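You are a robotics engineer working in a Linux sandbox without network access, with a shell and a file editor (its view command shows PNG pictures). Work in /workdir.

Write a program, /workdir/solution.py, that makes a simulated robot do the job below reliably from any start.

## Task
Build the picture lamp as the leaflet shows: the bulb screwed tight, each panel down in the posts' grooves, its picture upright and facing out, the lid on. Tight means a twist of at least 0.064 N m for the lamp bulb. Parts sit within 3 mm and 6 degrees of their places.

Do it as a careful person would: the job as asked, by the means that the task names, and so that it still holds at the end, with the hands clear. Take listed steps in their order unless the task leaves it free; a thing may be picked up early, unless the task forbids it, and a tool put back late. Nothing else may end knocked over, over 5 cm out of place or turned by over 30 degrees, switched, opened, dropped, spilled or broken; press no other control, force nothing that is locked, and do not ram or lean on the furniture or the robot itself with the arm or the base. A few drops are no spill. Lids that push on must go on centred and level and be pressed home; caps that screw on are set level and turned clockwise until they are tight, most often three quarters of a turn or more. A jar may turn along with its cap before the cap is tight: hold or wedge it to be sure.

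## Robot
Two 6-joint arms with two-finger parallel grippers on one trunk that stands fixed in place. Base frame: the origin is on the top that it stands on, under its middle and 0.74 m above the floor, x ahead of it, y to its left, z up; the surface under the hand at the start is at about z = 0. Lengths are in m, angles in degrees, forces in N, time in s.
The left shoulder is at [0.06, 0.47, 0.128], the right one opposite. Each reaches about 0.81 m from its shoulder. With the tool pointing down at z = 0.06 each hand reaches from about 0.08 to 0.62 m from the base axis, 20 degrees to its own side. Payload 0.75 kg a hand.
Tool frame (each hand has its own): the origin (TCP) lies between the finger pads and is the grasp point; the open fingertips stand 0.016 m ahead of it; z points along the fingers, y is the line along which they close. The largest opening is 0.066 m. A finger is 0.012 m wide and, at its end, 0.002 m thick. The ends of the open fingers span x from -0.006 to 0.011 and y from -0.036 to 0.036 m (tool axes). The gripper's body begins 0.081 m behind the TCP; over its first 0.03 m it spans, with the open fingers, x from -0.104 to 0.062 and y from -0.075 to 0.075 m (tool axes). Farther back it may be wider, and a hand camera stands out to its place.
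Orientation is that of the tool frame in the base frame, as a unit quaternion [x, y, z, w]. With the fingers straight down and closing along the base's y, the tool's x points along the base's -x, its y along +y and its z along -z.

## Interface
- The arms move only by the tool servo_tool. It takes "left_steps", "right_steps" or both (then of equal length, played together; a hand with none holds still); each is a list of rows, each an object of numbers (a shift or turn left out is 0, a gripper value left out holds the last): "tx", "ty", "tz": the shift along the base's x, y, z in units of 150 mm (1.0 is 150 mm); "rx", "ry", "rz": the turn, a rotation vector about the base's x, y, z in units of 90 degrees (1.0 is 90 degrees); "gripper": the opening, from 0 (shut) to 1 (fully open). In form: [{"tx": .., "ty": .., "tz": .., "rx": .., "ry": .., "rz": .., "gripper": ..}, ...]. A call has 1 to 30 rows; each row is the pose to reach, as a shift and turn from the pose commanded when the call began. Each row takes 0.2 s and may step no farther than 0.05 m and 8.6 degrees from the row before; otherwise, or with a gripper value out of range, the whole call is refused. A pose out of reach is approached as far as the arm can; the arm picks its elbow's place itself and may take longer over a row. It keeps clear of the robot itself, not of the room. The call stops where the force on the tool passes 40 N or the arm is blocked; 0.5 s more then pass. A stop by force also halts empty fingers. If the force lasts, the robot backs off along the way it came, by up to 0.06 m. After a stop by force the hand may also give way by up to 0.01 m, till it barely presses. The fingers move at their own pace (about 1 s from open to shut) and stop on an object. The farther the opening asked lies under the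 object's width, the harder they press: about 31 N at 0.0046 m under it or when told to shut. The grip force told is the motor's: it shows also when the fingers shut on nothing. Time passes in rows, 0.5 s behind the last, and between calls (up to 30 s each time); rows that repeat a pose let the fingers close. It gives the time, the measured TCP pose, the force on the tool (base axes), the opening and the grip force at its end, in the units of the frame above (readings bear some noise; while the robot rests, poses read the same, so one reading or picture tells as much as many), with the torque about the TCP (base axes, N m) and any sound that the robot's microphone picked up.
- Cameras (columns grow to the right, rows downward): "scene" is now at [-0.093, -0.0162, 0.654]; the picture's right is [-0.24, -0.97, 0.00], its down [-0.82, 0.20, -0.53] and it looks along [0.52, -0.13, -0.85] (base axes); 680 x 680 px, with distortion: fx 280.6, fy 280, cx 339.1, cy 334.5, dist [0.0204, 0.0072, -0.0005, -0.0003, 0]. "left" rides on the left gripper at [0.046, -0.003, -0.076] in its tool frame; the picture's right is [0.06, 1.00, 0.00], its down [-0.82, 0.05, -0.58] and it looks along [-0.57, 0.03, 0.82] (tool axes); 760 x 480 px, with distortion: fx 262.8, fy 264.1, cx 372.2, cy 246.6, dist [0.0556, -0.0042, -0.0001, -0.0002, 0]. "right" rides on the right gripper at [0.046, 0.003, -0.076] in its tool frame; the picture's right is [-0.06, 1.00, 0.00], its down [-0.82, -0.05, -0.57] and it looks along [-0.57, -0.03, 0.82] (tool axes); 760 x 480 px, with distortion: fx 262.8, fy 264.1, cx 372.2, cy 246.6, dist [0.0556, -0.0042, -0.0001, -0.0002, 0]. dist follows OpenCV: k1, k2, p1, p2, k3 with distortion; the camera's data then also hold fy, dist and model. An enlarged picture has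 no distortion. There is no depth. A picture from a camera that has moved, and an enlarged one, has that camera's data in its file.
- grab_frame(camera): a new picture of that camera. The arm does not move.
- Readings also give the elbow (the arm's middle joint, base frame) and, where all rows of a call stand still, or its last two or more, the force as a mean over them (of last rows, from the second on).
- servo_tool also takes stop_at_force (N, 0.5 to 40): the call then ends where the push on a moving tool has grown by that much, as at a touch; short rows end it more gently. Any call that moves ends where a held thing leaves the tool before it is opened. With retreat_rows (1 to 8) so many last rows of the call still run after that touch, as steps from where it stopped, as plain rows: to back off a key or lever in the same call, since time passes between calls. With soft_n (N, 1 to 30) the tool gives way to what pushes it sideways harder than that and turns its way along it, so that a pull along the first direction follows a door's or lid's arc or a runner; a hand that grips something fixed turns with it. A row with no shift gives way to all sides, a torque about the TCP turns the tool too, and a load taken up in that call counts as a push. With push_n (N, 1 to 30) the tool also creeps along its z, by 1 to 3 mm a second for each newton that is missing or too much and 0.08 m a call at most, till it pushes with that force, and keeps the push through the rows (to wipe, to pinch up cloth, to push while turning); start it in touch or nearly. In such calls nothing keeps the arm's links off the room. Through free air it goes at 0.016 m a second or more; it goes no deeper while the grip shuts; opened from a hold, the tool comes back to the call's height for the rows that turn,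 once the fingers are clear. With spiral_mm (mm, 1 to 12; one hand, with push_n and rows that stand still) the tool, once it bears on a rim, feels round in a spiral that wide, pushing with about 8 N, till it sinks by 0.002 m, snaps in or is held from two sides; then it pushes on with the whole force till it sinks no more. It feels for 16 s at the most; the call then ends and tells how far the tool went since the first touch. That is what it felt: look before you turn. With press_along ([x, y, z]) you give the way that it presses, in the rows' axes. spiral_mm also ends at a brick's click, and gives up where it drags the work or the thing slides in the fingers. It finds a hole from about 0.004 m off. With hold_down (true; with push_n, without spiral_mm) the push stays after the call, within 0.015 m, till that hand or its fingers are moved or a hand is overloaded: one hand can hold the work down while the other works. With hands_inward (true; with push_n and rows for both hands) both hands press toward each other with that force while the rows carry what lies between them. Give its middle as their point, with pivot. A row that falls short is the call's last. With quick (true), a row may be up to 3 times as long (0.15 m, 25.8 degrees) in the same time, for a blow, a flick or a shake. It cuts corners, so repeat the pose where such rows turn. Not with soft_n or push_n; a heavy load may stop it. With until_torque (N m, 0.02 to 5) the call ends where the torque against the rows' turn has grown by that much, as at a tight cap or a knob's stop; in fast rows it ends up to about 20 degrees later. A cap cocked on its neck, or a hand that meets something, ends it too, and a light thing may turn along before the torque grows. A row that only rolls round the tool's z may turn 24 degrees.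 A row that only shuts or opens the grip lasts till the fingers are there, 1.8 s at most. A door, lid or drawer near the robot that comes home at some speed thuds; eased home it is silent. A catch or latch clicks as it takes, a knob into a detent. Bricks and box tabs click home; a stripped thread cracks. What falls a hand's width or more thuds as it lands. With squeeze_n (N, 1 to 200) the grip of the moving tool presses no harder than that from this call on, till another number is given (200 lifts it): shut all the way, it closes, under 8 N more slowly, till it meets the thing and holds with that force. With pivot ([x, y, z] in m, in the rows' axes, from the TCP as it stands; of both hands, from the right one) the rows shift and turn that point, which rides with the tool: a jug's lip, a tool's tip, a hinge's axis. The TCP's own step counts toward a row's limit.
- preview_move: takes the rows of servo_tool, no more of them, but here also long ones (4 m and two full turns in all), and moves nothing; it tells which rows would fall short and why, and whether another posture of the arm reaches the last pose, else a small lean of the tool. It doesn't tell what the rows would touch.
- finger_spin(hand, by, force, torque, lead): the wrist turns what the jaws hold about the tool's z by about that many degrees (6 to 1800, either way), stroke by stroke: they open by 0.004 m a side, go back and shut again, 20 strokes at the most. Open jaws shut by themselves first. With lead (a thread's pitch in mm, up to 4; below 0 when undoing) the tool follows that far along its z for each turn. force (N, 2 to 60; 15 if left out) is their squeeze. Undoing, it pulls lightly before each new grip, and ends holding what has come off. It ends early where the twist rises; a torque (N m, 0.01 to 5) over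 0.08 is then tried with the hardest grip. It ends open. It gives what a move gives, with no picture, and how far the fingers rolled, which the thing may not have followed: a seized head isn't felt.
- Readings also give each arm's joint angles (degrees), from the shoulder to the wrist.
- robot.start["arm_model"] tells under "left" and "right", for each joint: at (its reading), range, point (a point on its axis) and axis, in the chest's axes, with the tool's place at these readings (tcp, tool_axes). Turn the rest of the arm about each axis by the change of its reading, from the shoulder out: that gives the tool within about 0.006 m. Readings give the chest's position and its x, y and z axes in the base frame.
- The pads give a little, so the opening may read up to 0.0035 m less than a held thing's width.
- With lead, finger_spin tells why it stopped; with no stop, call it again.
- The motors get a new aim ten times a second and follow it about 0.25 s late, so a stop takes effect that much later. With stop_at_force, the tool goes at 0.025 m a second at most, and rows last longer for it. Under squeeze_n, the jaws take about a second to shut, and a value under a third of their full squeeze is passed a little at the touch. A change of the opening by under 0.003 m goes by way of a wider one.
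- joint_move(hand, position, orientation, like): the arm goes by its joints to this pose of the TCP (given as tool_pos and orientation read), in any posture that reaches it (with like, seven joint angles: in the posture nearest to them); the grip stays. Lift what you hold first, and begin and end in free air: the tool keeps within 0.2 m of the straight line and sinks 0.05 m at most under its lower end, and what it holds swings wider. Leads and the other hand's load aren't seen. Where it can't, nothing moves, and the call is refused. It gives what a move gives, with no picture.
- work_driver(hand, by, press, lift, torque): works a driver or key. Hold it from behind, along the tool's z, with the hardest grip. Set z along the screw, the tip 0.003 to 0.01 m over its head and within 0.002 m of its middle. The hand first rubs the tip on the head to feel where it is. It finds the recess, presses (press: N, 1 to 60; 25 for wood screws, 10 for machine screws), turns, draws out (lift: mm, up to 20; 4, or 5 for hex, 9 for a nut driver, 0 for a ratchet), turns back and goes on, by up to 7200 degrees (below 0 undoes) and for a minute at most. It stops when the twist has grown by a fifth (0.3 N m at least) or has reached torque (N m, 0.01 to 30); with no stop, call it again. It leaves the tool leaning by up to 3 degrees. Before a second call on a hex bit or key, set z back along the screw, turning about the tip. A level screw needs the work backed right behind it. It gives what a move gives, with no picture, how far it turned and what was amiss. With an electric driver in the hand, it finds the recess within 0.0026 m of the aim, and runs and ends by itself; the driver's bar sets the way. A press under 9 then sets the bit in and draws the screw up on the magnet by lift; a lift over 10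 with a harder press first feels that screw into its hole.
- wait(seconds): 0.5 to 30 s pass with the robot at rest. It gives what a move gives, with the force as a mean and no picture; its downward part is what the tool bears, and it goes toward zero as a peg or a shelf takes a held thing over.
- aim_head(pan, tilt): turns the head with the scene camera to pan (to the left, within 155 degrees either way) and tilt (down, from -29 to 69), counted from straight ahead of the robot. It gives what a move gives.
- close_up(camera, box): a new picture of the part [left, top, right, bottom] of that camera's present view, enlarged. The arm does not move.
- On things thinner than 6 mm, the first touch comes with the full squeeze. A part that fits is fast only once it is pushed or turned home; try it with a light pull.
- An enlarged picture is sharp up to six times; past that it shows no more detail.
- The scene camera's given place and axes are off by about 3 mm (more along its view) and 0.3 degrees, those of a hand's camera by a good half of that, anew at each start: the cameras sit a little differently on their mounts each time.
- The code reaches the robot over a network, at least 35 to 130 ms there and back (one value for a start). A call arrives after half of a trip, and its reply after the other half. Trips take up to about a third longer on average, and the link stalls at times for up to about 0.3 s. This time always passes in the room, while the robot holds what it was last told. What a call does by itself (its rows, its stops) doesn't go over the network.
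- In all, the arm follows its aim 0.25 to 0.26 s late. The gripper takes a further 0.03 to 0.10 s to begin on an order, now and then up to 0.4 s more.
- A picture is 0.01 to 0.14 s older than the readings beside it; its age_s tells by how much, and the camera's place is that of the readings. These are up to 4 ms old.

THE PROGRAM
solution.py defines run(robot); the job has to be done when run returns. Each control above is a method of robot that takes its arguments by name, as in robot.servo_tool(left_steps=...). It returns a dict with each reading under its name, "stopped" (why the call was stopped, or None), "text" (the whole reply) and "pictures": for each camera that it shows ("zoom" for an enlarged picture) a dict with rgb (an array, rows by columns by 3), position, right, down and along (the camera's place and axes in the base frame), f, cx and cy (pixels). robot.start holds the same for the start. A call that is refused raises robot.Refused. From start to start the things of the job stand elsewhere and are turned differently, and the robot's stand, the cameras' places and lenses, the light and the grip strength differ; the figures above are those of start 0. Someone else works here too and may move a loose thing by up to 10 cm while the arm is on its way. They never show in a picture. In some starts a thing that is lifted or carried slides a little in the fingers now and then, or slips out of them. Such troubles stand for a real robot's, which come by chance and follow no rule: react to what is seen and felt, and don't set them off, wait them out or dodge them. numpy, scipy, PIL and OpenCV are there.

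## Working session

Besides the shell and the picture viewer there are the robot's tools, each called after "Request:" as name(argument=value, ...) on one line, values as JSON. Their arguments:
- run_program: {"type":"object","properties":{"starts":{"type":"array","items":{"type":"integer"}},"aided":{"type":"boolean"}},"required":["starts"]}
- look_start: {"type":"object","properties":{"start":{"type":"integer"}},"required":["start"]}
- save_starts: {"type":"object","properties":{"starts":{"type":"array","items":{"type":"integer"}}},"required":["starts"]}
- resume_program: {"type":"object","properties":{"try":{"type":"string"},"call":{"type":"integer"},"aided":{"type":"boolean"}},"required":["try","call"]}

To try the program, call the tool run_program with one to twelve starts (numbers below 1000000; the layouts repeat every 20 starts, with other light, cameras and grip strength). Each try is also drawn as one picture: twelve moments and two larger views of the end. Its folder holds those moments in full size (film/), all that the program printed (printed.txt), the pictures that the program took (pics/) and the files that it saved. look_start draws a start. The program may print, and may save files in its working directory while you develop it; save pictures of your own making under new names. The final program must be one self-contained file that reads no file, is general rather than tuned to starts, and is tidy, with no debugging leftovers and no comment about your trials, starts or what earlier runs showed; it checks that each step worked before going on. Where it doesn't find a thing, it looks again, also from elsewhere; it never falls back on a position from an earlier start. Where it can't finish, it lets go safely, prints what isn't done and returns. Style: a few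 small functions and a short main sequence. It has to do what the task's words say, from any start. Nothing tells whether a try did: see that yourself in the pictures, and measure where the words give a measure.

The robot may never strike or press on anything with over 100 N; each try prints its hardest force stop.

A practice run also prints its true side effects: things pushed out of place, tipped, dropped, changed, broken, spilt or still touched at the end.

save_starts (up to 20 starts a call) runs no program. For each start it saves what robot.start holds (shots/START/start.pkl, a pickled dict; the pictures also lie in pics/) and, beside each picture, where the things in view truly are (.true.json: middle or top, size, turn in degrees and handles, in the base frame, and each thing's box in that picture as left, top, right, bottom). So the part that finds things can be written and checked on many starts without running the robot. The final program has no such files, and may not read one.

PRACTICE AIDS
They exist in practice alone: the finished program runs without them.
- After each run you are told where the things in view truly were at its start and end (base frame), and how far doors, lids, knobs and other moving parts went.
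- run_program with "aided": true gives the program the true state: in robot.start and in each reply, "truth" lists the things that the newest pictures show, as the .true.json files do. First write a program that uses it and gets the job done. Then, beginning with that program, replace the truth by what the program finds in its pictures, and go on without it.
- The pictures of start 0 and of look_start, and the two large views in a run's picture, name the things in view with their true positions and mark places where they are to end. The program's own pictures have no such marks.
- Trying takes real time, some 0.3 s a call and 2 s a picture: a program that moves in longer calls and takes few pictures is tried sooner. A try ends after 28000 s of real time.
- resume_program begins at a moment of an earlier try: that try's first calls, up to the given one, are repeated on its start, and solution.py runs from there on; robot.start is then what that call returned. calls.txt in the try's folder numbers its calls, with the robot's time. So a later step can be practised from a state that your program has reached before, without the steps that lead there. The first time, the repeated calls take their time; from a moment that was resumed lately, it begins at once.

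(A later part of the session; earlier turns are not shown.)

```bash
cd /workdir; ls; wc -l src/*.py dev/*.py; cat src/a_geom.py src/b_shape.py src/c_kit.py
```

```text
__pycache__
dev
mont.py
pics
runs
shots
solution.py
src
start0
t.py
t2.py
tab.py
tab2.py
v
   92 src/a_geom.py
   83 src/b_shape.py
   59 src/c_kit.py
  156 src/d_view.py
  254 src/e_arm.py
  112 src/f_find.py
  150 src/g_bench.py
  289 src/h_steps.py
   49 dev/dbg.py
   60 dev/ex.py
   26 dev/kin.py
   41 dev/ld.py
   28 dev/rl.py
   60 dev/x.py
 1459 total
"""Builds the picture lamp: the bulb, four posts, four picture panels and the lid.

Every part is found by fitting its outline to the pictures. The same fits tell where the hands truly
are and how a part sits in the fingers, so each part is lined up by sight and checked afterwards.
Poses are 4 x 4 matrices in the robot's base frame; lengths are in m and angles in radians.
"""
import collections
import copy
import functools
import itertools

import cv2
import numpy as np
from scipy.spatial import ConvexHull
from scipy.spatial.transform import Rotation

MM, DEG = 0.001, np.pi / 180
QUARTER = np.pi / 2


class Trouble(Exception):
    """A step did not work."""


# ---------------------------------------------------------------- poses

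def shift(x=0.0, y=0.0, z=0.0):
    pose = np.eye(4)
    pose[:3, 3] = x, y, z
    return pose


def turn(x=0.0, y=0.0, z=0.0):
    pose = np.eye(4)
    pose[:3, :3] = cv2.Rodrigues(np.array([x, y, z], float))[0]
    return pose


def inverse(pose):
    return np.linalg.inv(pose)


def motion(six):
    """The pose made of a shift and a rotation vector."""
    return shift(*six[:3]) @ turn(*six[3:])


def about(frame, six):
    """The motion six, given in the frame's axes and about its origin, as one in the base frame."""
    return frame @ motion(six) @ inverse(frame)


def six_of(pose):
    return np.r_[pose[:3, 3], Rotation.from_matrix(pose[:3, :3]).as_rotvec()]


def offset(goal, pose):
    """The shift and rotation vector, in base axes, that lead from pose to goal."""
    return np.r_[goal[:3, 3] - pose[:3, 3], six_of(goal @ inverse(pose))[3:]]


def carry(pose, points):
    return np.asarray(points) @ pose[:3, :3].T + pose[:3, 3]


def length(vectors):
    return np.linalg.norm(vectors, axis=-1)


def yaw_of(pose):
    return np.arctan2(pose[1, 0], pose[0, 0])


def tilt_of(pose):
    return np.arccos(np.clip(pose[2, 2], -1, 1))


def wrap(angle, period=2 * np.pi):
    return (angle + period / 2) % period - period / 2


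def spread(mm, degrees):
    """The covariance of a pose that is uncertain by so much along and about each axis."""
    return np.diag(np.r_[np.ones(3) * mm * MM, np.ones(3) * degrees * DEG] ** 2 + 1e-14)


def recast(doubt, frame, other):
    """A covariance that is given in the frame's axes, in those of the other frame."""
    slopes = np.array([six_of(about(inverse(other) @ frame, 1e-6 * axis)) for axis in np.eye(6)]).T / 1e-6
    return slopes @ doubt @ slopes.T


# ---------------------------------------------------------------- shapes (given in mm)

def block(xs, ys, zs):
    return np.array(list(itertools.product(xs, ys, zs)), float)


def ring(radius, z, sides=32):
    angles = np.arange(sides) * 2 * np.pi / sides
    return np.c_[radius * np.cos(angles), radius * np.sin(angles), np.full(sides, z)]


def square(half, z, x=0.0, y=0.0):
    return np.array([[x + a * half, y + b * half, z] for a, b in ((1, 1), (-1, 1), (-1, -1), (1, -1))])


def lathe(*profile):
    return np.vstack([ring(radius, z) for radius, z in profile])


class Shape:
    """Convex pieces, each given by its corners, and closed lines (points, normal) drawn on them."""

    def __init__(self, pieces, lines=()):
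        self.pieces = [np.array(piece) * MM for piece in pieces]
        self.corners = np.vstack(self.pieces)
        self.planes, edges = [], []
        for piece in self.pieces:
            hull = ConvexHull(piece)
            self.planes.append(np.unique(hull.equations.round(7), axis=0))
            normals = hull.equations[:, :3]
            for face, corner in np.ndindex(hull.neighbors.shape):
                other = hull.neighbors[face, corner]
                if other > face and normals[face] @ normals[other] < 0.99999:
                    edges.append([*piece[np.delete(hull.simplices[face], corner)], normals[face], normals[other]])
        self.sharp = [edge[2] @ edge[3] < 0.5 for edge in edges]
        for points, normal in lines:
            edges += [[a * MM, b * MM, normal, normal] for a, b in zip(points, np.roll(points, 1, axis=0))]
        self.sharp = np.r_[self.sharp, np.ones(len(edges) - len(self.sharp))] > 0
        self.edges = np.array(edges, float)

    def outline(self, eye, step):
        """Points on the edges that show from the eye, an angle of step apart, and the edges' directions."""
        start, end, first, second = self.edges.transpose(1, 0, 2)
        faces = [((eye - start) * normal).sum(1) > 0 for normal in (first, second)]
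        shown = (faces[0] ^ faces[1]) | (faces[0] & self.sharp)
        start, way = start[shown], (end - start)[shown]
        sizes = length(np.cross(way, start - eye)) / length(start - eye) / length(start + way - eye)
        marks = np.interp(np.arange(step / 2, sizes.sum() - 1e-9, step), np.cumsum([0, *sizes]), range(len(way) + 1))
        edge = marks.astype(int)
        points = start[edge] + way[edge] * (marks - edge)[:, None]
        seam = (self.distances(points) < 0.02 * MM).sum(0) > 1
        return points[~seam], (way / length(way)[:, None])[edge[~seam]]

    def distances(self, points):
        """For each piece, how far at least the points lie outside it."""
        return np.array([(points @ planes[:, :3].T + planes[:, 3]).max(1) for planes in self.planes])

    def hides(self, eye, points, margin):
        """Which points lie in or behind the shape, grown by the margin."""
        hidden = np.zeros(len(points), bool)
        for planes in self.planes:
            slope = (points - eye) @ planes[:, :3].T + 1e-12
            cut = (margin - planes[:, 3] - planes[:, :3] @ eye) / slope
            hidden |= np.where(slope < 0, cut, 0).max(1, initial=0) < np.where(slope > 0, cut, 1).min(1, initial=1)
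        return hidden


class Body:
    """A shape at a pose. Where it hides other things, it is taken to be larger by its margin."""

    def __init__(self, name, shape, pose, margin=0.7 * MM):
        self.name, self.shape, self.pose, self.margin = name, shape, pose, margin

    def at(self, pose):
        return Body(self.name, self.shape, pose, self.margin)

    def corners(self):
        return carry(self.pose, self.shape.corners)

    def middle(self):
        return carry(self.pose, (self.shape.corners.min(0) + self.shape.corners.max(0)) / 2)


# ---------------------------------------------------------------- the kit (given in mm and degrees)

class Kind(Shape):
    """A kind of part, with its origin under its middle.

    foot: how high it stands at first; looks: the turns at which it looks different; skin, air: points that
    show its colour and points that do not; badge: a second colour and points that show it; grip, width, grips:
    the height at which it is held, its width there and the turns of the hand; play: how far it may turn in the
    fingers, about the tool's axes; depth: how far it sinks into its place.
    """

    def __init__(self, pieces, *, skin, air, grip, width, play, depth, looks, grips=range(0, 360, 30), foot=0,
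                 badge=None, lines=()):
        super().__init__(pieces, lines)
        self.skin, self.air, self.badge, self.play = skin, air, badge, play
        self.foot, self.grip, self.width, self.depth = foot * MM, grip * MM, width * MM, depth * MM
        self.looks, self.grips = np.radians(looks), np.radians(grips)


def chamfered(xs, ys, top_xs, top_ys):
    return np.vstack([block(xs, ys, (12, 94.2)), block(top_xs, top_ys, (96,))])


UP = (0, 0, 1)
BASE = Kind([block((-54, 54), (-54, 54), (0, 25.5)), lathe((13, 25.6), (13, 44))],
            lines=[(square(6.33, 25.5, x, y), UP) for x, y, _ in square(40, 0)] + [(ring(8.83, 44), UP)],
            skin=lathe((28, 25), (46, 25)), air=ring(88, 10), badge=("white", ring(11, 44)),
            grip=45, width=26, play=(0.7, 2, 2), depth=0, looks=range(0, 90, 3))
BULB = Kind([lathe((3.5, 0), (6.6, 3.3), (6.6, 17.8)),
             lathe((10.3, 18), (12.3, 20), (12.3, 52.4), (10.75, 58.5), (6.95, 63), (2.5, 65))],
            skin=lathe((7, 30), (7, 52)), air=ring(27, 40),
            grip=47, width=24.5, play=(0.3, 1, 0), depth=8, looks=[0])
POST = Kind([chamfered((-3, 8), (-3, 8), (-3, 6.9), (-3, 6.9)), chamfered((-8, -0.4), (-8, -0.4), (-8, -1.5), (-8, -1.5)),
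             chamfered((-8, -3), (3.4, 8), (-8, -3), (4.5, 6.9)), chamfered((3.4, 8), (-8, -3), (4.5, 6.9), (-8, -3))],
            skin=block((-4, 4), (-4, 4), range(18, 97, 6)), air=lathe((19, 12), (19, 96)), foot=5,
            grip=86, width=16, play=(0.4, 1.5, 0.4), depth=12, looks=range(0, 360, 10), grips=range(0, 360, 90))
PANEL = Kind([block((-1.55, 1.55), np.linspace(-35.3, 35.3, 7), (0, 82))],  # its picture faces +x
             skin=block((0,), range(-30, 31, 10), (40, 58, 76)), air=block((0,), (-45, 45), range(40, 77, 9)), foot=3,
             grip=74, width=3, play=(0.2, 1, 0.3), depth=84, looks=range(0, 180, 6), grips=(90, 270))
LID = Kind([block((-53, 53), (-53, 53), (0, 10.3)), lathe((10.8, 21.7), (10.8, 39.8), (8.6, 42))],
           skin=lathe((28, 16), (46, 12)), air=ring(85, 5), badge=("yellow", ring(6, 38)),
           grip=42, width=21.5, play=(0.7, 2, 2), depth=6, looks=range(0, 90, 3))

PANELS = ("white", "yellow", "blue", "green")  # in the leaflet's order, anticlockwise from above
POSTS = tuple(f"post {number}" for number in (1, 2, 3, 4))
PARTS = {"base": (BASE, "red"), "bulb": (BULB, "white"), **{name: (POST, "red") for name in POSTS},
         **{f"{colour} panel": (PANEL, colour) for colour in PANELS}, "lid": (LID, "red")}
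SEATS = {BULB: shift(z=0.036), POST: shift(0.04, 0.04, 0.0137), PANEL: shift(0.0415, 0, 0.0257), LID: shift(z=0.1037)}
TIGHT_BULB = shift(z=0.027)

RACK = Shape([block((-9, 9), (-60, 60), (0, 22))])
TRUNK = Body("trunk", Shape([lathe((58, 0), (58, 30)), lathe(*((22, z) for z in range(30, 400, 30)))]), np.eye(4))
PALM = Shape([np.vstack([block((-30, 30), (-75, 75), (-81, -150)), block((-104, 62), (-25, 25), (-81, -150))]),
              block((25, 70), (-25, 25), (-60, -110))])
FINGER = Shape([np.vstack([block((-0.9, 8.3), (0, 0.6), (17,)), block((-13.5, 32.3), (0,), (-58,)),
                           block((-10, 24.8), (25,), (-58,))])],
               [(np.array([[4.6, 0, -6.6], [1.2, 0, -24], [4.6, 0, -6.6], [9.3, 0, -24]]), (0, -1, 0))])
```

```bash
cd /workdir; cat src/d_view.py src/e_arm.py
```

```text
# ---------------------------------------------------------------- fitting shapes to pictures

EDGE_WEIGHT = 0.3  # of one edge point, per square pixel
Fit = collections.namedtuple("Fit", "move six knowledge found points")


def camera_pose(picture):
    pose = shift(*picture["position"])
    pose[:3, :3] = Rotation.from_matrix(np.c_[picture["right"], picture["down"], picture["along"]]).as_matrix()
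    return pose


class View:
    """A picture without distortion, with the pose of its camera."""

    def __init__(self, picture):
        self.pose = camera_pose(picture)
        self.focal = np.array([picture["f"], picture.get("fy", picture["f"])])
        self.centre = np.array([picture["cx"], picture["cy"]])
        self.rgb = np.ascontiguousarray(picture["rgb"], np.uint8)
        if picture.get("dist") is not None:
            lens = np.array([[self.focal[0], 0, self.centre[0]], [0, self.focal[1], self.centre[1]], [0, 0, 1]])
            self.rgb = cv2.undistort(self.rgb, lens, np.array(picture["dist"], float))
        self.size = np.array(self.rgb.shape[1::-1])
        self.tones = np.log(cv2.GaussianBlur(self.rgb.astype(np.float32), (0, 0), 0.8) + 40)

    def project(self, points):
        local = carry(inverse(self.pose), points)
        return local[..., :2] / np.maximum(local[..., 2:], 0.005) * self.focal + self.centre

    def crop(self, points, border):
        """The part of the view that shows the points and a border, in m, around them."""
        pixels, part = self.project(points), copy.copy(self)
        border = 10 + border * self.focal[0] / length(points[0] - self.pose[:3, 3])
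        low = np.clip(pixels.min(0) - border, 0, self.size - 40).astype(int)
        high = np.clip(pixels.max(0) + border, low + 40, self.size).astype(int)
        part.rgb, part.tones = (picture[low[1]:high[1], low[0]:high[0]] for picture in (self.rgb, self.tones))
        part.centre, part.size = self.centre - low, high - low
        return part

    def holds(self, pixels, border=3):
        return ((pixels > border) & (pixels < self.size - 1 - border)).all(-1)

    def shows(self, points, bodies, own=None):
        """Which points are in the picture and not behind one of the bodies."""
        seen = self.holds(self.project(points))
        for body in bodies:
            local = inverse(body.pose)
            margin = -0.05 * MM if body is own else body.margin
            seen[seen] = ~body.shape.hides(carry(local, self.pose[:3, 3]), carry(local, points[seen]), margin)
        return seen

    def pixel_size(self, body):
        return length(body.middle() - self.pose[:3, 3]) / self.focal[0]

    def outline(self, bodies, others=(), step=4):
        """Visible points on the bodies' edges, about step pixels apart, and the edges' normals in the picture."""
        found = []
        for body in bodies:
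            eye = carry(inverse(body.pose), self.pose[:3, 3])
            points, along = body.shape.outline(eye, step / self.focal[0])
            pair = carry(body.pose, np.stack([points, points + along * 0.1 * MM], 1))
            found.append(pair[self.shows(pair[:, 0], [*bodies, *others], body)])
        pairs = np.vstack(found)
        way = np.diff(self.project(pairs), axis=1)[:, 0]
        return pairs[:, 0], np.c_[-way[:, 1], way[:, 0]] / (length(way)[:, None] + 1e-12)

    def edge_maps(self, scale, pad):
        """For each of 12 directions, how clearly an edge runs across it, in a picture shrunk by scale."""
        small = cv2.resize(self.tones, None, fx=1 / scale, fy=1 / scale, interpolation=cv2.INTER_AREA)
        across, down = (cv2.Sobel(small, cv2.CV_32F, *order) / 4 for order in ((1, 0), (0, 1)))
        total = np.sqrt((across ** 2 + down ** 2).sum(2)) + 1e-6
        maps = []
        for angle in np.arange(12) * np.pi / 12:
            share = length(across * float(np.cos(angle)) + down * float(np.sin(angle))) / total
            maps.append(cv2.GaussianBlur(share ** 12 * total ** 2 / (total ** 2 + 0.15 ** 2), (0, 0), 0.8))
        return np.pad(maps, ((0, 0), (pad, pad), (pad, pad)), constant_values=0.1)

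    def search(self, choices, others, reach, grain):
        """Slides each choice of bodies over the picture; gives (score, choice, shift in pixels), best first."""
        scale = max(1.0, grain / self.pixel_size(choices[0][0]))
        pad = int(np.ceil(reach / self.pixel_size(choices[0][0]) / scale))
        maps, results = self.edge_maps(scale, pad + 1), []
        for index, bodies in enumerate(choices):
            points, normals = self.outline(bodies, others, 2 * scale)
            pixels = np.rint((self.project(points) + 0.5) / scale + 0.5).astype(int)
            ways = np.rint(np.arctan2(normals[:, 1], normals[:, 0]) * 12 / np.pi).astype(int) % 12
            score = np.zeros((2 * pad + 1, 2 * pad + 1), np.float32)
            for way, (u, v) in zip(ways, pixels):
                score += maps[way, v:v + 2 * pad + 1, u:u + 2 * pad + 1]
            _, best, _, place = cv2.minMaxLoc(score)
            results.append((best / (len(points) + 10), index, (np.array(place) - pad) * scale))
        return sorted(results, key=lambda result: -result[0]), scale

    def edges_near(self, pixels, normals, width):
        """How far along its normal the likeliest edge lies from each pixel, and how clear it is."""
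        steps = np.arange(-np.ceil(2.5 * width) - 2, np.ceil(2.5 * width) + 2.1, 0.5)
        grid = pixels[:, None] + normals[:, None] * steps[:, None]
        along = (normals[:, ::-1] * [1, -1])[:, None]
        profile = sum(cv2.remap(self.tones, (grid + side * along).astype(np.float32), None, cv2.INTER_CUBIC,
                                borderMode=cv2.BORDER_REPLICATE) for side in (-3, -1.5, 0, 1.5, 3)) / 5
        slope = length(profile[:, 2:] - profile[:, :-2])
        before, here, after = slope[:, :-2], slope[:, 1:-1], slope[:, 2:]
        places = steps[2:-2] + 0.25 * (before - after) / np.minimum(before - 2 * here + after, -1e-9)
        clear = np.where((here > before) & (here >= after), here ** 2 / (here ** 2 + 0.03 ** 2), 0)
        best = np.arange(len(pixels)), (clear * here ** 0.3 * np.exp(-0.5 * (steps[2:-2] / width) ** 2)).argmax(1)
        return np.where(clear[best] > 0, places[best], 0), clear[best]

    def slopes(self, points, frame):
        """How the points' pixels change with a small motion of the frame that carries them."""
        steps = [frame @ motion(1e-5 * axis) @ inverse(frame) for axis in np.eye(6)]
        return np.stack([self.project(carry(step, points)) - self.project(points) for step in steps], -1) / 1e-5

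    def slid(self, bodies, frame, doubt, six, slide):
        """The likeliest motion, from six on, that shifts the bodies' picture by slide pixels."""
        middle = np.mean([body.middle() for body in bodies], axis=0)
        aim = self.project(carry(about(frame, six), middle)) + slide
        for _ in range(3):
            point = carry(about(frame, six), middle)
            slopes = self.slopes(point, frame @ shift(*six[:3]))
            six = six + doubt @ slopes.T @ inverse(slopes @ doubt @ slopes.T) @ (aim - self.project(point))
        return six

    def refine(self, bodies, others, frame, doubt, six, width):
        """Moves the bodies together, from six on, till their edges lie on those of the picture."""
        prior = inverse(doubt)
        for near in np.geomspace(max(width, 1.5), 1.5, 8).tolist() + [1.5] * 2:
            move = about(frame, six)
            points, normals = self.outline([body.at(move @ body.pose) for body in bodies], others)
            if len(points) < 15:
                return Fit(np.eye(4), np.zeros(6), np.zeros((6, 6)), 0.0, 0)
            miss, clear = self.edges_near(self.project(points), normals, near)
            weight = clear / (1 + (miss / near) ** 2 / (0.25 if near < 2 else 1)) ** 2 * EDGE_WEIGHT
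            slopes = np.einsum("na,nak->nk", normals, self.slopes(points, frame @ shift(*six[:3])))
            knowledge, pull = slopes.T * weight @ slopes, prior * (near / 1.5) ** 2
            six = six + np.linalg.solve(knowledge + pull, slopes.T @ (weight * miss) - pull @ six)
        found = np.sum(clear * np.exp(-0.5 * miss ** 2)) / (len(points) + 5)
        return Fit(about(frame, six), six, knowledge, found, len(points))

    def fit(self, bodies, others, frame, doubt, reach, tries=16):
        """Finds the bodies within reach of their poses; the motion and its doubt are in the frame's axes."""
        guesses = np.random.default_rng(0).multivariate_normal(np.zeros(6), doubt, tries // 2)
        guesses = np.vstack([np.zeros(6), guesses, -guesses])
        guesses = [self.slid(bodies, frame, doubt, six, self.slide_back(bodies, frame, six)) for six in guesses]
        choices = [[body.at(about(frame, six) @ body.pose) for body in bodies] for six in guesses]
        ranking, scale = self.search(choices, others, reach, max(0.8 * MM, reach / 20))
        starts = [self.slid(bodies, frame, doubt, guesses[index], slide) for _, index, slide in ranking[:3]]
        starts.append(np.zeros(6))
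        fits = [self.refine(bodies, others, frame, doubt, six, wide * scale) for six in starts for wide in (1, 2.5)]
        return max(fits, key=lambda fit: fit.found - 0.003 * fit.six @ inverse(doubt) @ fit.six)

    def slide_back(self, bodies, frame, six):
        middle = np.mean([body.middle() for body in bodies], axis=0)
        return self.project(middle) - self.project(carry(about(frame, six), middle))


# ---------------------------------------------------------------- the arms

UPPER_ARM, FOREARM, HAND = np.array([0.05955, 0, 0.3]), 0.3, 0.1997
WIDEST, CEILING = 0.066, 0.14
DOWN = turn(y=np.pi)
WAIST, SHOULDER, ELBOW, TWIST, WRIST, ROLL = range(6)
ROW_KEYS = ("tx", "ty", "tz", "rx", "ry", "rz")
ROW_UNITS = np.array([0.15] * 3 + [QUARTER] * 3)
LOCAL_ERROR = spread(1.2, 0.25)


class Arm:
    """One arm: its kinematics, the lag of its soft joints, and how far its readings are from the truth."""

    def __init__(self, robot, side):
        self.robot, self.side = robot, side
        model = robot.start["arm_model"][side]
        self.shoulder = np.add(model["point"][1], robot.start["chest position"]).round(3)
        self.limits = np.radians(model["range"])[[0, 1, 3, 4, 5, 6]]
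        self.home = shift(0.26, 0.77 * self.shoulder[1], 0.3) @ DOWN
        # Offsets of the six joints, an error of the arm's stand and a last error that holds only nearby.
        self.errors, self.doubt = np.zeros(18), np.zeros((18, 18))
        self.doubt[:6, :6] = np.diag(np.radians([1.3, 0.8, 0.8, 2.5, 2, 2.5]) ** 2)
        self.doubt[6:12, 6:12], self.doubt[12:, 12:] = spread(3, [0.15, 0.15, 0.4]), LOCAL_ERROR
        self.joints, self.aim, self.way, self.gap = None, None, np.zeros(6), None
        self.held, self.source, self.sighted = None, None, False
        self.read(robot.start)
        self.lens = View(robot.start["pictures"][side])
        self.mount = inverse(self.forward(self.joints)) @ self.lens.pose
        fit = self.lens.fit(self.fingers(), [], self.lens.pose, spread(2, 0.1), 6 * MM, tries=40)
        self.mount = inverse(self.pose()) @ inverse(fit.move) @ self.lens.pose

    def forward(self, joints):
        waist, shoulder, elbow, twist, wrist, roll = joints
        return (shift(*self.shoulder) @ turn(z=waist) @ turn(y=shoulder) @ shift(*UPPER_ARM)
                @ turn(y=elbow - QUARTER) @ shift(FOREARM) @ turn(twist) @ turn(y=wrist) @ turn(roll)
                @ shift(HAND) @ turn(y=QUARTER))

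    def backward(self, pose):
        """The joint angles at which the tool reads as this pose; not numbers if it is out of reach."""
        x, y, z = pose[:3, 3] - HAND * pose[:3, 2] - self.shoulder
        upper, span, bend = length(UPPER_ARM), length([x, y, z]), np.arctan2(UPPER_ARM[0], UPPER_ARM[2])
        if not 0.05 < span < upper + FOREARM:
            return np.full(6, np.nan)
        waist = np.arctan2(y, x)
        elbow = np.arccos((span ** 2 - upper ** 2 - FOREARM ** 2) / (2 * upper * FOREARM)) + bend
        shoulder = np.arccos(z / span) - np.arccos((span ** 2 + upper ** 2 - FOREARM ** 2) / (2 * span * upper)) - bend
        rest = inverse(turn(z=waist) @ turn(y=shoulder + elbow - QUARTER)) @ pose @ turn(y=-QUARTER)
        return np.array([waist, shoulder, elbow, np.arctan2(rest[1, 0], -rest[2, 0]),
                         np.arccos(np.clip(rest[0, 0], -1, 1)), np.arctan2(rest[0, 1], rest[0, 2])])

    def pose(self, joints=None, errors=None):
        """Where the tool truly is at these readings."""
        joints = self.joints if joints is None else joints
        errors = self.errors if errors is None else errors
        return motion(errors[6:12]) @ self.forward(joints + errors[:6]) @ motion(errors[12:])

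    def joints_for(self, pose):
        errors = self.errors
        return self.backward(inverse(motion(errors[6:12])) @ pose @ inverse(motion(errors[12:]))) - errors[:6]

    def room(self, joints):
        """The angle left to the nearest joint limit, a stretched elbow or a straight wrist."""
        if np.isnan(joints).any():
            return -1.0
        return min(*(joints - self.limits[:, 0]), *(self.limits[:, 1] - joints),
                   joints[2] - 27 * DEG, joints[WRIST] - 12 * DEG, 110 * DEG - abs(joints[3]))

    @staticmethod
    def lag(joints):
        """How far each joint sags under the arm's weight, and how far friction keeps it behind."""
        lever = length(UPPER_ARM) * np.sin(joints[1] + 0.196) + FOREARM * np.sin(joints[1] + joints[2])
        return (np.radians([0, 3.35 * lever - 0.25, 0.43, 0, 0, 0]),
                np.radians([0.15, 1.8 * lever + 0.33, 0.48, 0.18, 0.2, 0.2]))

    def read(self, reply):
        pose = shift(*reply[self.side + "_tool_pos"])
        pose[:3, :3] = Rotation.from_quat(reply[self.side + "_orientation"]).as_matrix()
        joints = self.backward(pose)
        if self.joints is not None:
            keep = np.r_[np.ones(12), np.full(6, np.exp(-length(joints - self.joints) / 2))]
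            self.errors, self.doubt = self.errors * keep, self.doubt * np.outer(keep, keep)
            self.doubt[12:, 12:] += LOCAL_ERROR * (1.01 - keep[-1] ** 2)
        self.joints, self.gap = joints, reply[self.side + "_finger_gap"]
        self.reply = reply  #DEV
        return reply

    def restate(self, joints):
        """Goes to these joint angles by an absolute order, after which the commanded pose is known."""
        self.aim, self.way = joints - self.lag(joints)[0], np.zeros(6)
        pose = self.forward(self.aim)
        self.read(self.robot.joint_move(hand=self.side, position=pose[:3, 3].tolist(),
                                        orientation=Rotation.from_matrix(pose[:3, :3]).as_quat().tolist()))

    def send(self, aims, gap=None, **options):
        """Plays rows of commanded joint angles."""
        for first in range(0, len(aims), 30):
            batch, start = aims[first:first + 30], self.forward(self.aim)
            rows = [dict(zip(ROW_KEYS, (offset(self.forward(aim), start) / ROW_UNITS).tolist())) for aim in batch]
            if gap is not None:
                rows[0]["gripper"] = float(min(gap / WIDEST, 1))
            reply = self.read(self.robot.servo_tool(**{self.side + "_steps": rows}, **options))
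            self.aim = batch[-1]
            if reply["stopped"]:
                self.aim = self.joints
                raise Trouble(f"the {self.side} arm was stopped: {reply['stopped']}")

    def follow(self, path, gap=None, rest=True):
        """Leads each joint along the path by its lag; at rest, no joint is left straining against friction."""
        aims, last = [], self.joints
        for joints in path:
            sag, friction = self.lag(joints)
            self.way = np.clip(self.way + (joints - last) / (0.15 * DEG), -1, 1)
            aims.append(joints - sag + friction * self.way)
            last = joints
        if rest:
            aims += [aims[-1]] * 2 + [last - sag]
            self.way = np.zeros(6)
        self.send(aims, gap)

    def line(self, goal, step):
        """Joint angles along the straight way to the goal."""
        start = self.pose()
        way = offset(goal, start)
        count = int(max(length(way[:3]) / step, length(way[3:]) / (5 * DEG))) + 1
        path = [self.joints_for(shift(*way[:3] * part) @ about(shift(*start[:3, 3]), np.r_[0, 0, 0, way[3:] * part]) @ start)
                for part in np.arange(1, count + 1) / count]
        if min(map(self.room, path)) < -4 * DEG:
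            raise Trouble(f"the {self.side} arm does not reach there")
        path = np.unwrap([self.joints, *path], axis=0)[1:]
        return list(np.clip(path, *(self.limits + [DEG, -DEG]).T))

    def swing(self, start, end):
        """Joint angles from start to end, evenly and with a soft beginning and end."""
        poses = [self.forward(start + (end - start) * part) for part in np.linspace(0, 1, 9)]
        ways = np.array([offset(b, a) for a, b in zip(poses, poses[1:])])
        count = int(8 * max(length(ways[:, :3]).max() / 0.03, length(ways[:, 3:]).max() / (7 * DEG))) + 1
        parts = np.cumsum([0.4] + [1] * count + [0.4])
        return [start + (end - start) * part for part in parts / parts[-1]]

    def above(self, pose):
        """The pose, raised till the fingers and their load pass over all parts, and leaning as the reach needs."""
        corners = carry(pose, self.held.corners() if self.held else [[0, 0, 0.017]])
        rise = shift(z=max(0, CEILING - corners[:, 2].min()))
        pivot = shift(*corners[:, :2].mean(0), corners[:, 2].min())
        axis = np.cross(pose[:3, 3] - self.shoulder, UP)
        poses = [rise @ about(pivot, np.r_[0, 0, 0, axis / length(axis) * lean]) @ pose for lean in np.arange(15) * 3 * DEG]
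        return next((pose for pose in poses if self.joints_for(pose)[ELBOW] > 38 * DEG), poses[-1])

    def move(self, goal, step=0.012, gap=None):
        self.follow(self.line(goal, step), gap)

    def travel(self, goal, gap=None):
        """Goes up, and over the parts to the pose above the goal."""
        up, end = self.line(self.above(self.pose()), 0.02), self.joints_for(self.above(goal))
        if self.room(end) < -4 * DEG:
            raise Trouble(f"the {self.side} arm does not reach there")
        end = np.clip(end, *(self.limits + [2 * DEG, -2 * DEG]).T)
        self.follow(up, rest=False)
        self.follow(self.swing(up[-1], end), gap)
        if abs(self.joints - end).max() > 2 * DEG:
            self.restate(end)

    def grip(self, gap, **options):
        self.send([self.aim] * 2, gap, **options)

    def fingers(self, pose=None, gap=None):
        pose, gap = self.pose() if pose is None else pose, self.gap if gap is None else gap
        return [Body("finger", FINGER, pose @ np.diag([1, side, 1, 1]) @ shift(y=gap / 2), 1.5 * MM) for side in (1, -1)]

    def load(self):
        """What the fingers hold, in the base frame."""
        return [self.held.at(self.pose() @ self.held.pose)] if self.held else []

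    def look(self, bodies, reach):
        """An enlarged picture of the bodies from this hand's camera."""
        self.lens.pose = self.pose() @ self.mount
        points = self.lens.outline(bodies, self.fingers())[0]
        if len(points) == 0:
            raise Trouble(f"the {bodies[0].name} is out of sight")
        part = self.lens.crop(points, reach)
        low = np.rint(self.lens.centre - part.centre).astype(int)
        view = View(self.robot.close_up(camera=self.side, box=[*low.tolist(), *(low + part.size).tolist()])["pictures"]["zoom"])
        view.pose = self.lens.pose
        return view

    def pose_doubt(self):
        """How the true pose hangs on the errors, and its covariance, in the tool's axes."""
        back = inverse(self.pose())
        slopes = np.array([six_of(back @ self.pose(errors=self.errors + 1e-5 * axis)) for axis in np.eye(18)]).T / 1e-5
        return slopes, slopes @ self.doubt @ slopes.T

    def learn(self, fit, doubt):
        """Takes the hand's share of a seeming motion as its error; gives the share of the things seen."""
        before, gain = self.pose(), self.doubt @ self.pose_doubt()[0].T @ inverse(doubt)
        self.errors = self.errors + gain @ six_of(inverse(motion(fit.six)))
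        self.doubt = self.doubt - gain @ (doubt - inverse(inverse(doubt) + fit.knowledge)) @ gain.T
        return self.pose() @ inverse(before) @ fit.move

    def sight(self, bodies, others, doubt):
        """Fits the bodies in a new picture; their doubt is given in the tool's axes."""
        blur = np.sqrt(recast(doubt, self.pose(), bodies[0].pose).diagonal()[:2].max())
        reach = np.clip(3 * blur, 6 * MM, 0.04)
        view = self.look(bodies, reach / 2)
        fit = view.fit(bodies, [*others, *self.fingers()], self.pose(), doubt, reach, 16 if reach < 0.015 else 40)
        if fit.found < 0.65:
            wider = view.fit(bodies, [*others, *self.fingers()], self.pose(), 4 * doubt, 1.5 * reach, 120)
            fit = wider if wider.found > fit.found + 0.05 else fit
        self.debug(view, bodies, others, fit)  #DEV
        if fit.found < 0.45:
            raise Trouble(f"the {bodies[0].name} is not where it was expected")
        return fit

    def check_load(self):
        """Makes sure that the part is still held, and sees how it sits in the fingers."""
        kind = self.held.shape
        if not kind.width / 4 < self.gap < kind.width + 4 * MM:
            name, self.held = self.held.name, None
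            raise Trouble(f"the {name} is not in the fingers")
        self.held.pose = motion(self.sight(self.load(), [], spread([2, 0.5, 2], kind.play)).six) @ self.held.pose

    def without_elbow(self, goal):
        """The joint angles that bring the load nearest to the goal with the elbow as it is."""
        joints, free = self.joints.copy(), np.delete(np.eye(6), ELBOW, axis=0)
        weights = np.array([1, 1, 1, 0.01, 0.01, 0.1])
        for _ in range(3):
            here = self.pose(joints) @ self.held.pose
            slopes = np.array([offset(self.pose(joints + 1e-5 * axis) @ self.held.pose, here) for axis in free]) / 1e-5
            joints += np.linalg.lstsq((slopes * weights).T, offset(goal, here) * weights, rcond=None)[0] @ free
        return joints

    def hover(self, goal, height):
        """Brings the load to where a turn of the shoulder alone lowers it by height onto the goal."""
        joints = self.joints_for(goal @ inverse(self.held.pose))
        if self.room(joints) < -4 * DEG:
            raise Trouble(f"the {self.side} arm does not reach there")
        joints[SHOULDER] -= height / length(goal[:2, 3] - self.shoulder[:2])
        self.move(self.pose(joints))

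    def dip(self, goal, slack):
        """Lines the load up with the light joints, then lowers it just past the goal with the shoulder."""
        for _ in range(5):
            wanted = self.without_elbow(goal)
            dipped = np.where(np.arange(6) == SHOULDER, wanted, self.joints)
            miss = offset(goal, self.pose(dipped) @ self.held.pose)
            if length([*miss[:2], 0.04 * miss[5]]) < slack:
                break
            sag, friction = self.lag(self.joints)
            aim = self.joints + wanted - dipped - sag
            self.send([aim + friction * np.clip((wanted - dipped) / (0.08 * DEG), -1, 1)] * 3 + [aim])
        way = np.eye(6)[SHOULDER] * (self.without_elbow(goal) - self.joints + 0.5 * DEG)
        self.follow([self.joints + way * part for part in (0.25, 0.5, 0.75, 1)])
```

```bash
cd /workdir; cat src/f_find.py src/g_bench.py
```

```text
# ---------------------------------------------------------------- finding the parts

AREA, CELL = np.array([[0.0, -0.48], [0.58, 0.48]]), 4 * MM
GRID = np.stack(np.meshgrid(*(np.arange(*ends, CELL) for ends in AREA.T), 0.0, indexing="ij"), -1)[:, :, 0]
# Logarithms of red and blue over green, and a quarter of that of the brightness, less those of the table.
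COLOURS = {"table": (0, 0, -0.03), "red": (0.55, 0.1, -0.15), "white": (-0.16, 0.28, 0.03), "grey": (-0.22, 0.33, -0.25),
           "yellow": (-0.04, -0.42, -0.06), "blue": (-0.45, 0.52, -0.07), "green": (-0.48, -0.12, -0.07)}


def overview(robot, zoom=4):
    """The work area as one picture, put together from enlarged parts of the scene camera's view."""
    whole = robot.grab_frame(camera="scene")["pictures"]["scene"]
    plain, side = View(whole), len(whole["rgb"]) // zoom
    pixels = np.clip(plain.project(block(*AREA.T, (0, 0.06))), 0, plain.size)
    low, high = pixels.min(0), pixels.max(0)
    focal, centre = zoom * whole["f"], zoom * (plain.centre - low)
    rgb = np.zeros((*np.int32(zoom * (high - low))[::-1], 3), np.uint8)
    for left, top in itertools.product(*(np.linspace(a, b - side, int((b - a) / (side - 8)) + 1).astype(int).tolist()
                                         for a, b in zip(low, high))):
        part = robot.close_up(camera="scene", box=[left, top, left + side, top + side])["pictures"]["zoom"]
        scale = focal / part["f"]
        place = np.c_[scale * np.eye(2), centre - scale * np.array([part["cx"], part["cy"]])]
        cv2.warpAffine(np.uint8(part["rgb"]), place, rgb.shape[1::-1], rgb, borderMode=cv2.BORDER_TRANSPARENT)
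    return View(dict(whole, rgb=rgb, f=focal, fy=focal, cx=centre[0], cy=centre[1], dist=None))


class Survey:
    """Searches a view of the table: places by their colours first, then poses by their edges."""

    def __init__(self, view):
        self.view = view
        red, green, blue = np.log(cv2.blur(view.rgb, (3, 3)).astype(np.float32) + 10).transpose(2, 0, 1)
        tints = np.dstack([red - green, blue - green, (red + green + blue) / 12])
        table = self.sample(tints, GRID)
        tints -= np.median(table[table[..., 0] - table[..., 1] > 0.3], axis=0)
        self.colours = np.uint8(np.argmin([length(tints - np.float32(tint)) for tint in COLOURS.values()], axis=0))

    def sample(self, picture, points):
        pixels = np.clip(np.rint(self.view.project(points)), 0, self.view.size - 1).astype(int)
        return picture[pixels[..., 1], pixels[..., 0]]

    def has(self, colour, points):
        return self.sample(self.colours, points) == list(COLOURS).index(colour)

    def likeness(self, name, places, attitude):
        """How well the colours suit the part, standing so at these places."""
        kind, colour = PARTS[name]

        def share(wanted, points):
            return self.has(wanted, places[..., None, :] + carry(attitude, points * MM)).mean(-1)

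        alone = 1 - np.maximum(share(colour, kind.air), 0.7 * share("white", kind.air))
        return share(colour, kind.skin) * alone * (share(*kind.badge) if kind.badge else 1)

    def places(self, name, count):
        """The likeliest places of the part."""
        kind, colour = PARTS[name]
        places = GRID + [0, 0, kind.foot]
        places = places[self.has(colour, places[..., None, :] + kind.skin[::5] * MM).mean(-1) > 0.15]
        yaws = kind.looks[::3] if kind is PANEL else [0]
        score = np.max([self.likeness(name, places, turn(z=yaw)) for yaw in yaws], axis=0)
        for _ in range(count):
            if score.max(initial=0) > 0.2:
                yield places[score.argmax()]
                score[length(places - places[score.argmax()]) < 0.025] = 0

    def match(self, choices, others, reach):
        """The best of these choices of bodies, moved onto the picture's edges, and the share of edges found."""
        view = self.view.crop(np.vstack([body.corners() for bodies in choices for body in bodies]), reach)
        ranking, scale = view.search(choices, others, reach, 1.2 * MM)
        doubt, results = spread([20, 20, 2], [1, 1, 4]), []
        for _, index, slide in ranking[:6]:
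            bodies, frame = choices[index], choices[index][0].pose
            fit = view.refine(bodies, others, frame, doubt, view.slid(bodies, frame, doubt, np.zeros(6), slide), 2 * scale)
            results.append((bodies[0].at(fit.move @ frame), fit.found))
        return max(results, key=lambda result: result[1])

    def claim(self, body):
        """Marks the body's pixels as explained."""
        for piece in body.shape.pieces:
            hull = cv2.convexHull(np.int32(self.view.project(carry(body.pose, piece))))
            cv2.fillConvexPoly(self.colours, hull, len(COLOURS))
            cv2.polylines(self.colours, [hull], True, len(COLOURS), 5)

    def find(self, name):
        """The part, among what is not yet explained; None if it does not show."""
        kind = PARTS[name][0]
        best, top = None, 0.47 if name == "white panel" else 0.3
        for place in self.places(name, 2 if kind is POST else 5):
            body, found = self.match([[Body(name, kind, shift(*place) @ turn(z=yaw))] for yaw in kind.looks], [], 0.01)
            score = found * self.likeness(name, np.zeros(3), body.pose)
            if score > top:
                best, top = self.facing(body) if kind is PANEL else body, score
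        if best:
            self.claim(best)
            best.score = top  #DEV
        return best

    def facing(self, panel):
        """The panel, turned so that its x points the way its picture faces: that side is darker in the middle."""
        middle, rim = (np.median(self.sample(self.view.rgb, carry(panel.pose, block((0,), ys, range(40, 61, 2)) * MM)).sum(1))
                       for ys in (range(-8, 9), (-27, -26, 26, 27)))
        front_seen = carry(inverse(panel.pose), self.view.pose[:3, 3])[0] > 0
        return panel if front_seen == (middle < 0.85 * rim) else panel.at(panel.pose @ turn(z=np.pi))

    def free_room(self, leaving):
        """For each cell of the table, the distance to the nearest thing other than the bodies that will leave."""
        leaving = [Body(body.name, body.shape, body.pose, 3 * MM) for body in leaving]
        free = self.has("table", GRID) | ~self.view.shows(GRID.reshape(-1, 3), leaving).reshape(GRID.shape[:2])
        return CELL * cv2.distanceTransform(cv2.medianBlur(np.uint8(free), 3), cv2.DIST_L2, 5)


# ---------------------------------------------------------------- the bench

RESTING = spread([2, 2, 0.3], [0.1, 0.1, 1])
SURVEYED = spread([5, 5, 2], [1, 1, 2])
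NEARBY = spread(1.5, 0.6)
Plan = collections.namedtuple("Plan", "cost arm grip goal")


class Bench:
    """The two arms, the lamp as far as it is built, and the parts that are still loose."""

    def __init__(self, robot):
        self.robot, self.arms = robot, [Arm(robot, side) for side in ("left", "right")]
        self.place, self.doubt = None, SURVEYED  # of the lamp
        self.built, self.loose, self.room, self.screwed = {"base": np.eye(4)}, {}, None, 0.0
        for arm in self.arms:
            arm.restate(arm.joints_for(arm.home))

    def lamp(self, place=None):
        place = self.place if place is None else place
        return [Body(name, PARTS[name][0], place @ seat) for name, seat in self.built.items()]

    def rest(self, arm):
        if length(offset(arm.home, arm.pose())[:3]) > 0.05:
            arm.travel(arm.home)

    def views(self):
        """Views of the table: from the head, then from either hand."""
        for arm in self.arms:
            self.rest(arm)
        for pan, tilt in ((0, 62), (25, 50)):
            self.robot.aim_head(pan=pan, tilt=tilt)
            yield overview(self.robot)
        for arm in self.arms:
            arm.travel(shift(0.25, 0.35 * arm.shoulder[1], 0.3) @ DOWN)
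            view = View(self.robot.grab_frame(camera=arm.side)["pictures"][arm.side])
            view.pose = arm.pose() @ arm.mount
            self.rest(arm)
            yield view

    def find_lamp(self, survey):
        if len(self.built) == 1:
            base = survey.find("base")
            return base and base.pose
        choices = [self.lamp(self.place @ turn(z=yaw)) for yaw in np.radians(range(0, 360, 3))]
        base, found = survey.match(choices, [], 0.13)
        if found < 0.4:
            return None
        for body in self.lamp(base.pose):
            survey.claim(body)
        return base.pose

    def survey(self):
        """Finds the lamp and the loose parts anew; what does not show is looked for from elsewhere."""
        held = [arm.held.name for arm in self.arms if arm.held]
        order = {LID: 0, PANEL: 1, POST: 2, BULB: 3}
        missing = sorted(set(PARTS) - {*self.built, *held}, key=lambda name: (order[PARTS[name][0]], name))
        self.loose, seen = {}, False
        for view in self.views():
            survey = Survey(view)
            place = self.find_lamp(survey)
            if place is not None and not seen:
                self.place, self.doubt, seen = shift(*place[:2, 3]) @ turn(z=yaw_of(place)), SURVEYED, True
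                self.room = survey.free_room(self.lamp())
            for body in self.loose.values():
                survey.claim(body)
            self.loose.update({name: body for name in missing if (body := survey.find(name))})
            missing = [name for name in missing if name not in self.loose]
            self.debug(survey)  #DEV
            if seen and not missing:
                return
        if not seen:
            raise Trouble("the lamp's base is nowhere to be seen")

    def sight_lamp(self, arm, others=()):
        """Sees where the lamp is, and with that where the hand truly is."""
        doubt = arm.pose_doubt()[1] + recast(self.doubt, self.place, arm.pose())
        fit = arm.sight(self.lamp(), [*others, *arm.load()], doubt)
        self.place, self.doubt = arm.learn(fit, doubt) @ self.place, RESTING

    def call(self, arm):
        """Gives the middle of the table to this arm. A new arm first learns its errors from the lamp."""
        for other in self.arms:
            if other is not arm:
                self.rest(other)
        if not arm.sighted:
            x, y = self.place[:2, 3] - arm.shoulder[:2]
            for yaw in (np.arctan2(y, x), 0):
                arm.travel(shift(*self.place[:2, 3], 0.18) @ turn(z=yaw) @ DOWN, WIDEST)
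                self.sight_lamp(arm)
            arm.sighted = True

    def plan(self, body, goals, grips=None):
        """The hand, the grip and the index of the goal with which the body is best carried; None if there is none."""
        kind, plans = body.shape, []
        around = [TRUNK, *(other for other in self.loose.values() if other.name != body.name)]
        at_start = np.vstack([other.corners() for other in around + self.lamp() if other.name not in (body.name, "bulb")]
                             + [other.corners() for other in around if other.shape is BULB])
        at_goal = np.vstack([other.corners() for other in around + ([] if kind is BASE else self.lamp())])
        for arm, grip in itertools.product(self.arms, grips or grips_on(kind.grip, kind.grips)):
            start = body.pose @ grip
            cost = (awkwardness(arm, start, kind.width + 0.018, at_start) + outreach(start)
                    + awkwardness(arm, shift(z=0.045) @ start, kind.width + 0.018, at_start) + 15 * (1 + start[2, 2]))
            for index, goal in enumerate(goals if cost < np.inf else []):
                ends = [shift(z=height) @ goal @ grip for height in (0, kind.depth + 0.01)]
                plans.append(Plan(cost + sum(awkwardness(arm, end, kind.width + 0.018, at_goal) for end in ends),
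                                  arm, grip, index))
        return min((plan for plan in plans if plan.cost < np.inf), key=lambda plan: plan.cost, default=None)

    def work_spot(self):
        """The free place at which the arms best reach the lamp's corners and sides, clear of the trunk."""
        cells = np.argwhere(self.room > 0.055)
        spots = []
        for yaw in np.radians(range(0, 90, 15)):
            def points(local):
                return GRID[tuple(cells.T)][:, None] + carry(turn(z=yaw), local * MM)

            def span(local):
                return np.max([length(points(local) - arm.shoulder * [1, 1, 0]).max(1) for arm in self.arms], axis=0)

            rim = np.rint((points(block(*[np.linspace(-54, 54, 7)] * 2, (0,)))[..., :2] - AREA[0]) / CELL).astype(int)
            room = self.room[tuple(np.clip(rim, 0, np.array(self.room.shape) - 1).T)].min(0)
            shortfalls = [(0.022 - room) / 0.006, (span(ring(41.5, 0, 4)) - 0.5) / 0.02, (span(square(40, 0)) - 0.53) / 0.02,
                          (0.13 - length(points(ring(45, 0, 8))).min(1)) / 0.015]
            costs = (np.maximum(shortfalls, 0) ** 2).sum(0)
            spots.append((costs.min(), shift(*GRID[tuple(cells[costs.argmin()])]) @ turn(z=yaw)))
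        return min(spots, key=lambda spot: spot[0])[1]


def grips_on(height, yaws, leans=(0, -12, 12, -24, 24)):
    """Poses of the tool, in a part's frame, with the pads' middle line through its axis at that height."""
    return [shift(z=height) @ turn(z=yaw) @ DOWN @ turn(y=lean * DEG) @ shift(-2.5 * MM) for yaw in yaws for lean in leans]


def awkwardness(arm, pose, gap, points):
    """What it costs to have the hand at this pose, near the arm's limits or near these points."""
    room = arm.room(arm.joints_for(pose))
    if room < 0:
        return np.inf
    clear = min(body.shape.distances(carry(inverse(body.pose), points)).min()
                for body in [Body("palm", PALM, pose), *arm.fingers(pose, gap)])
    return np.inf if clear < 0 else 2 * max(0, 1 - room / (20 * DEG)) ** 2 + 3 * max(0, 1 - clear / 0.02) ** 2


def outreach(pose):
    """What it costs that the hand's bulky side points out of the work area, where the leaflets stand."""
    x, y = pose[:2, 3]
    return max(0, length([x, y]) - 0.3) * 10 * (1 - pose[:2, 0] @ [x, y] / length([x, y]))
```

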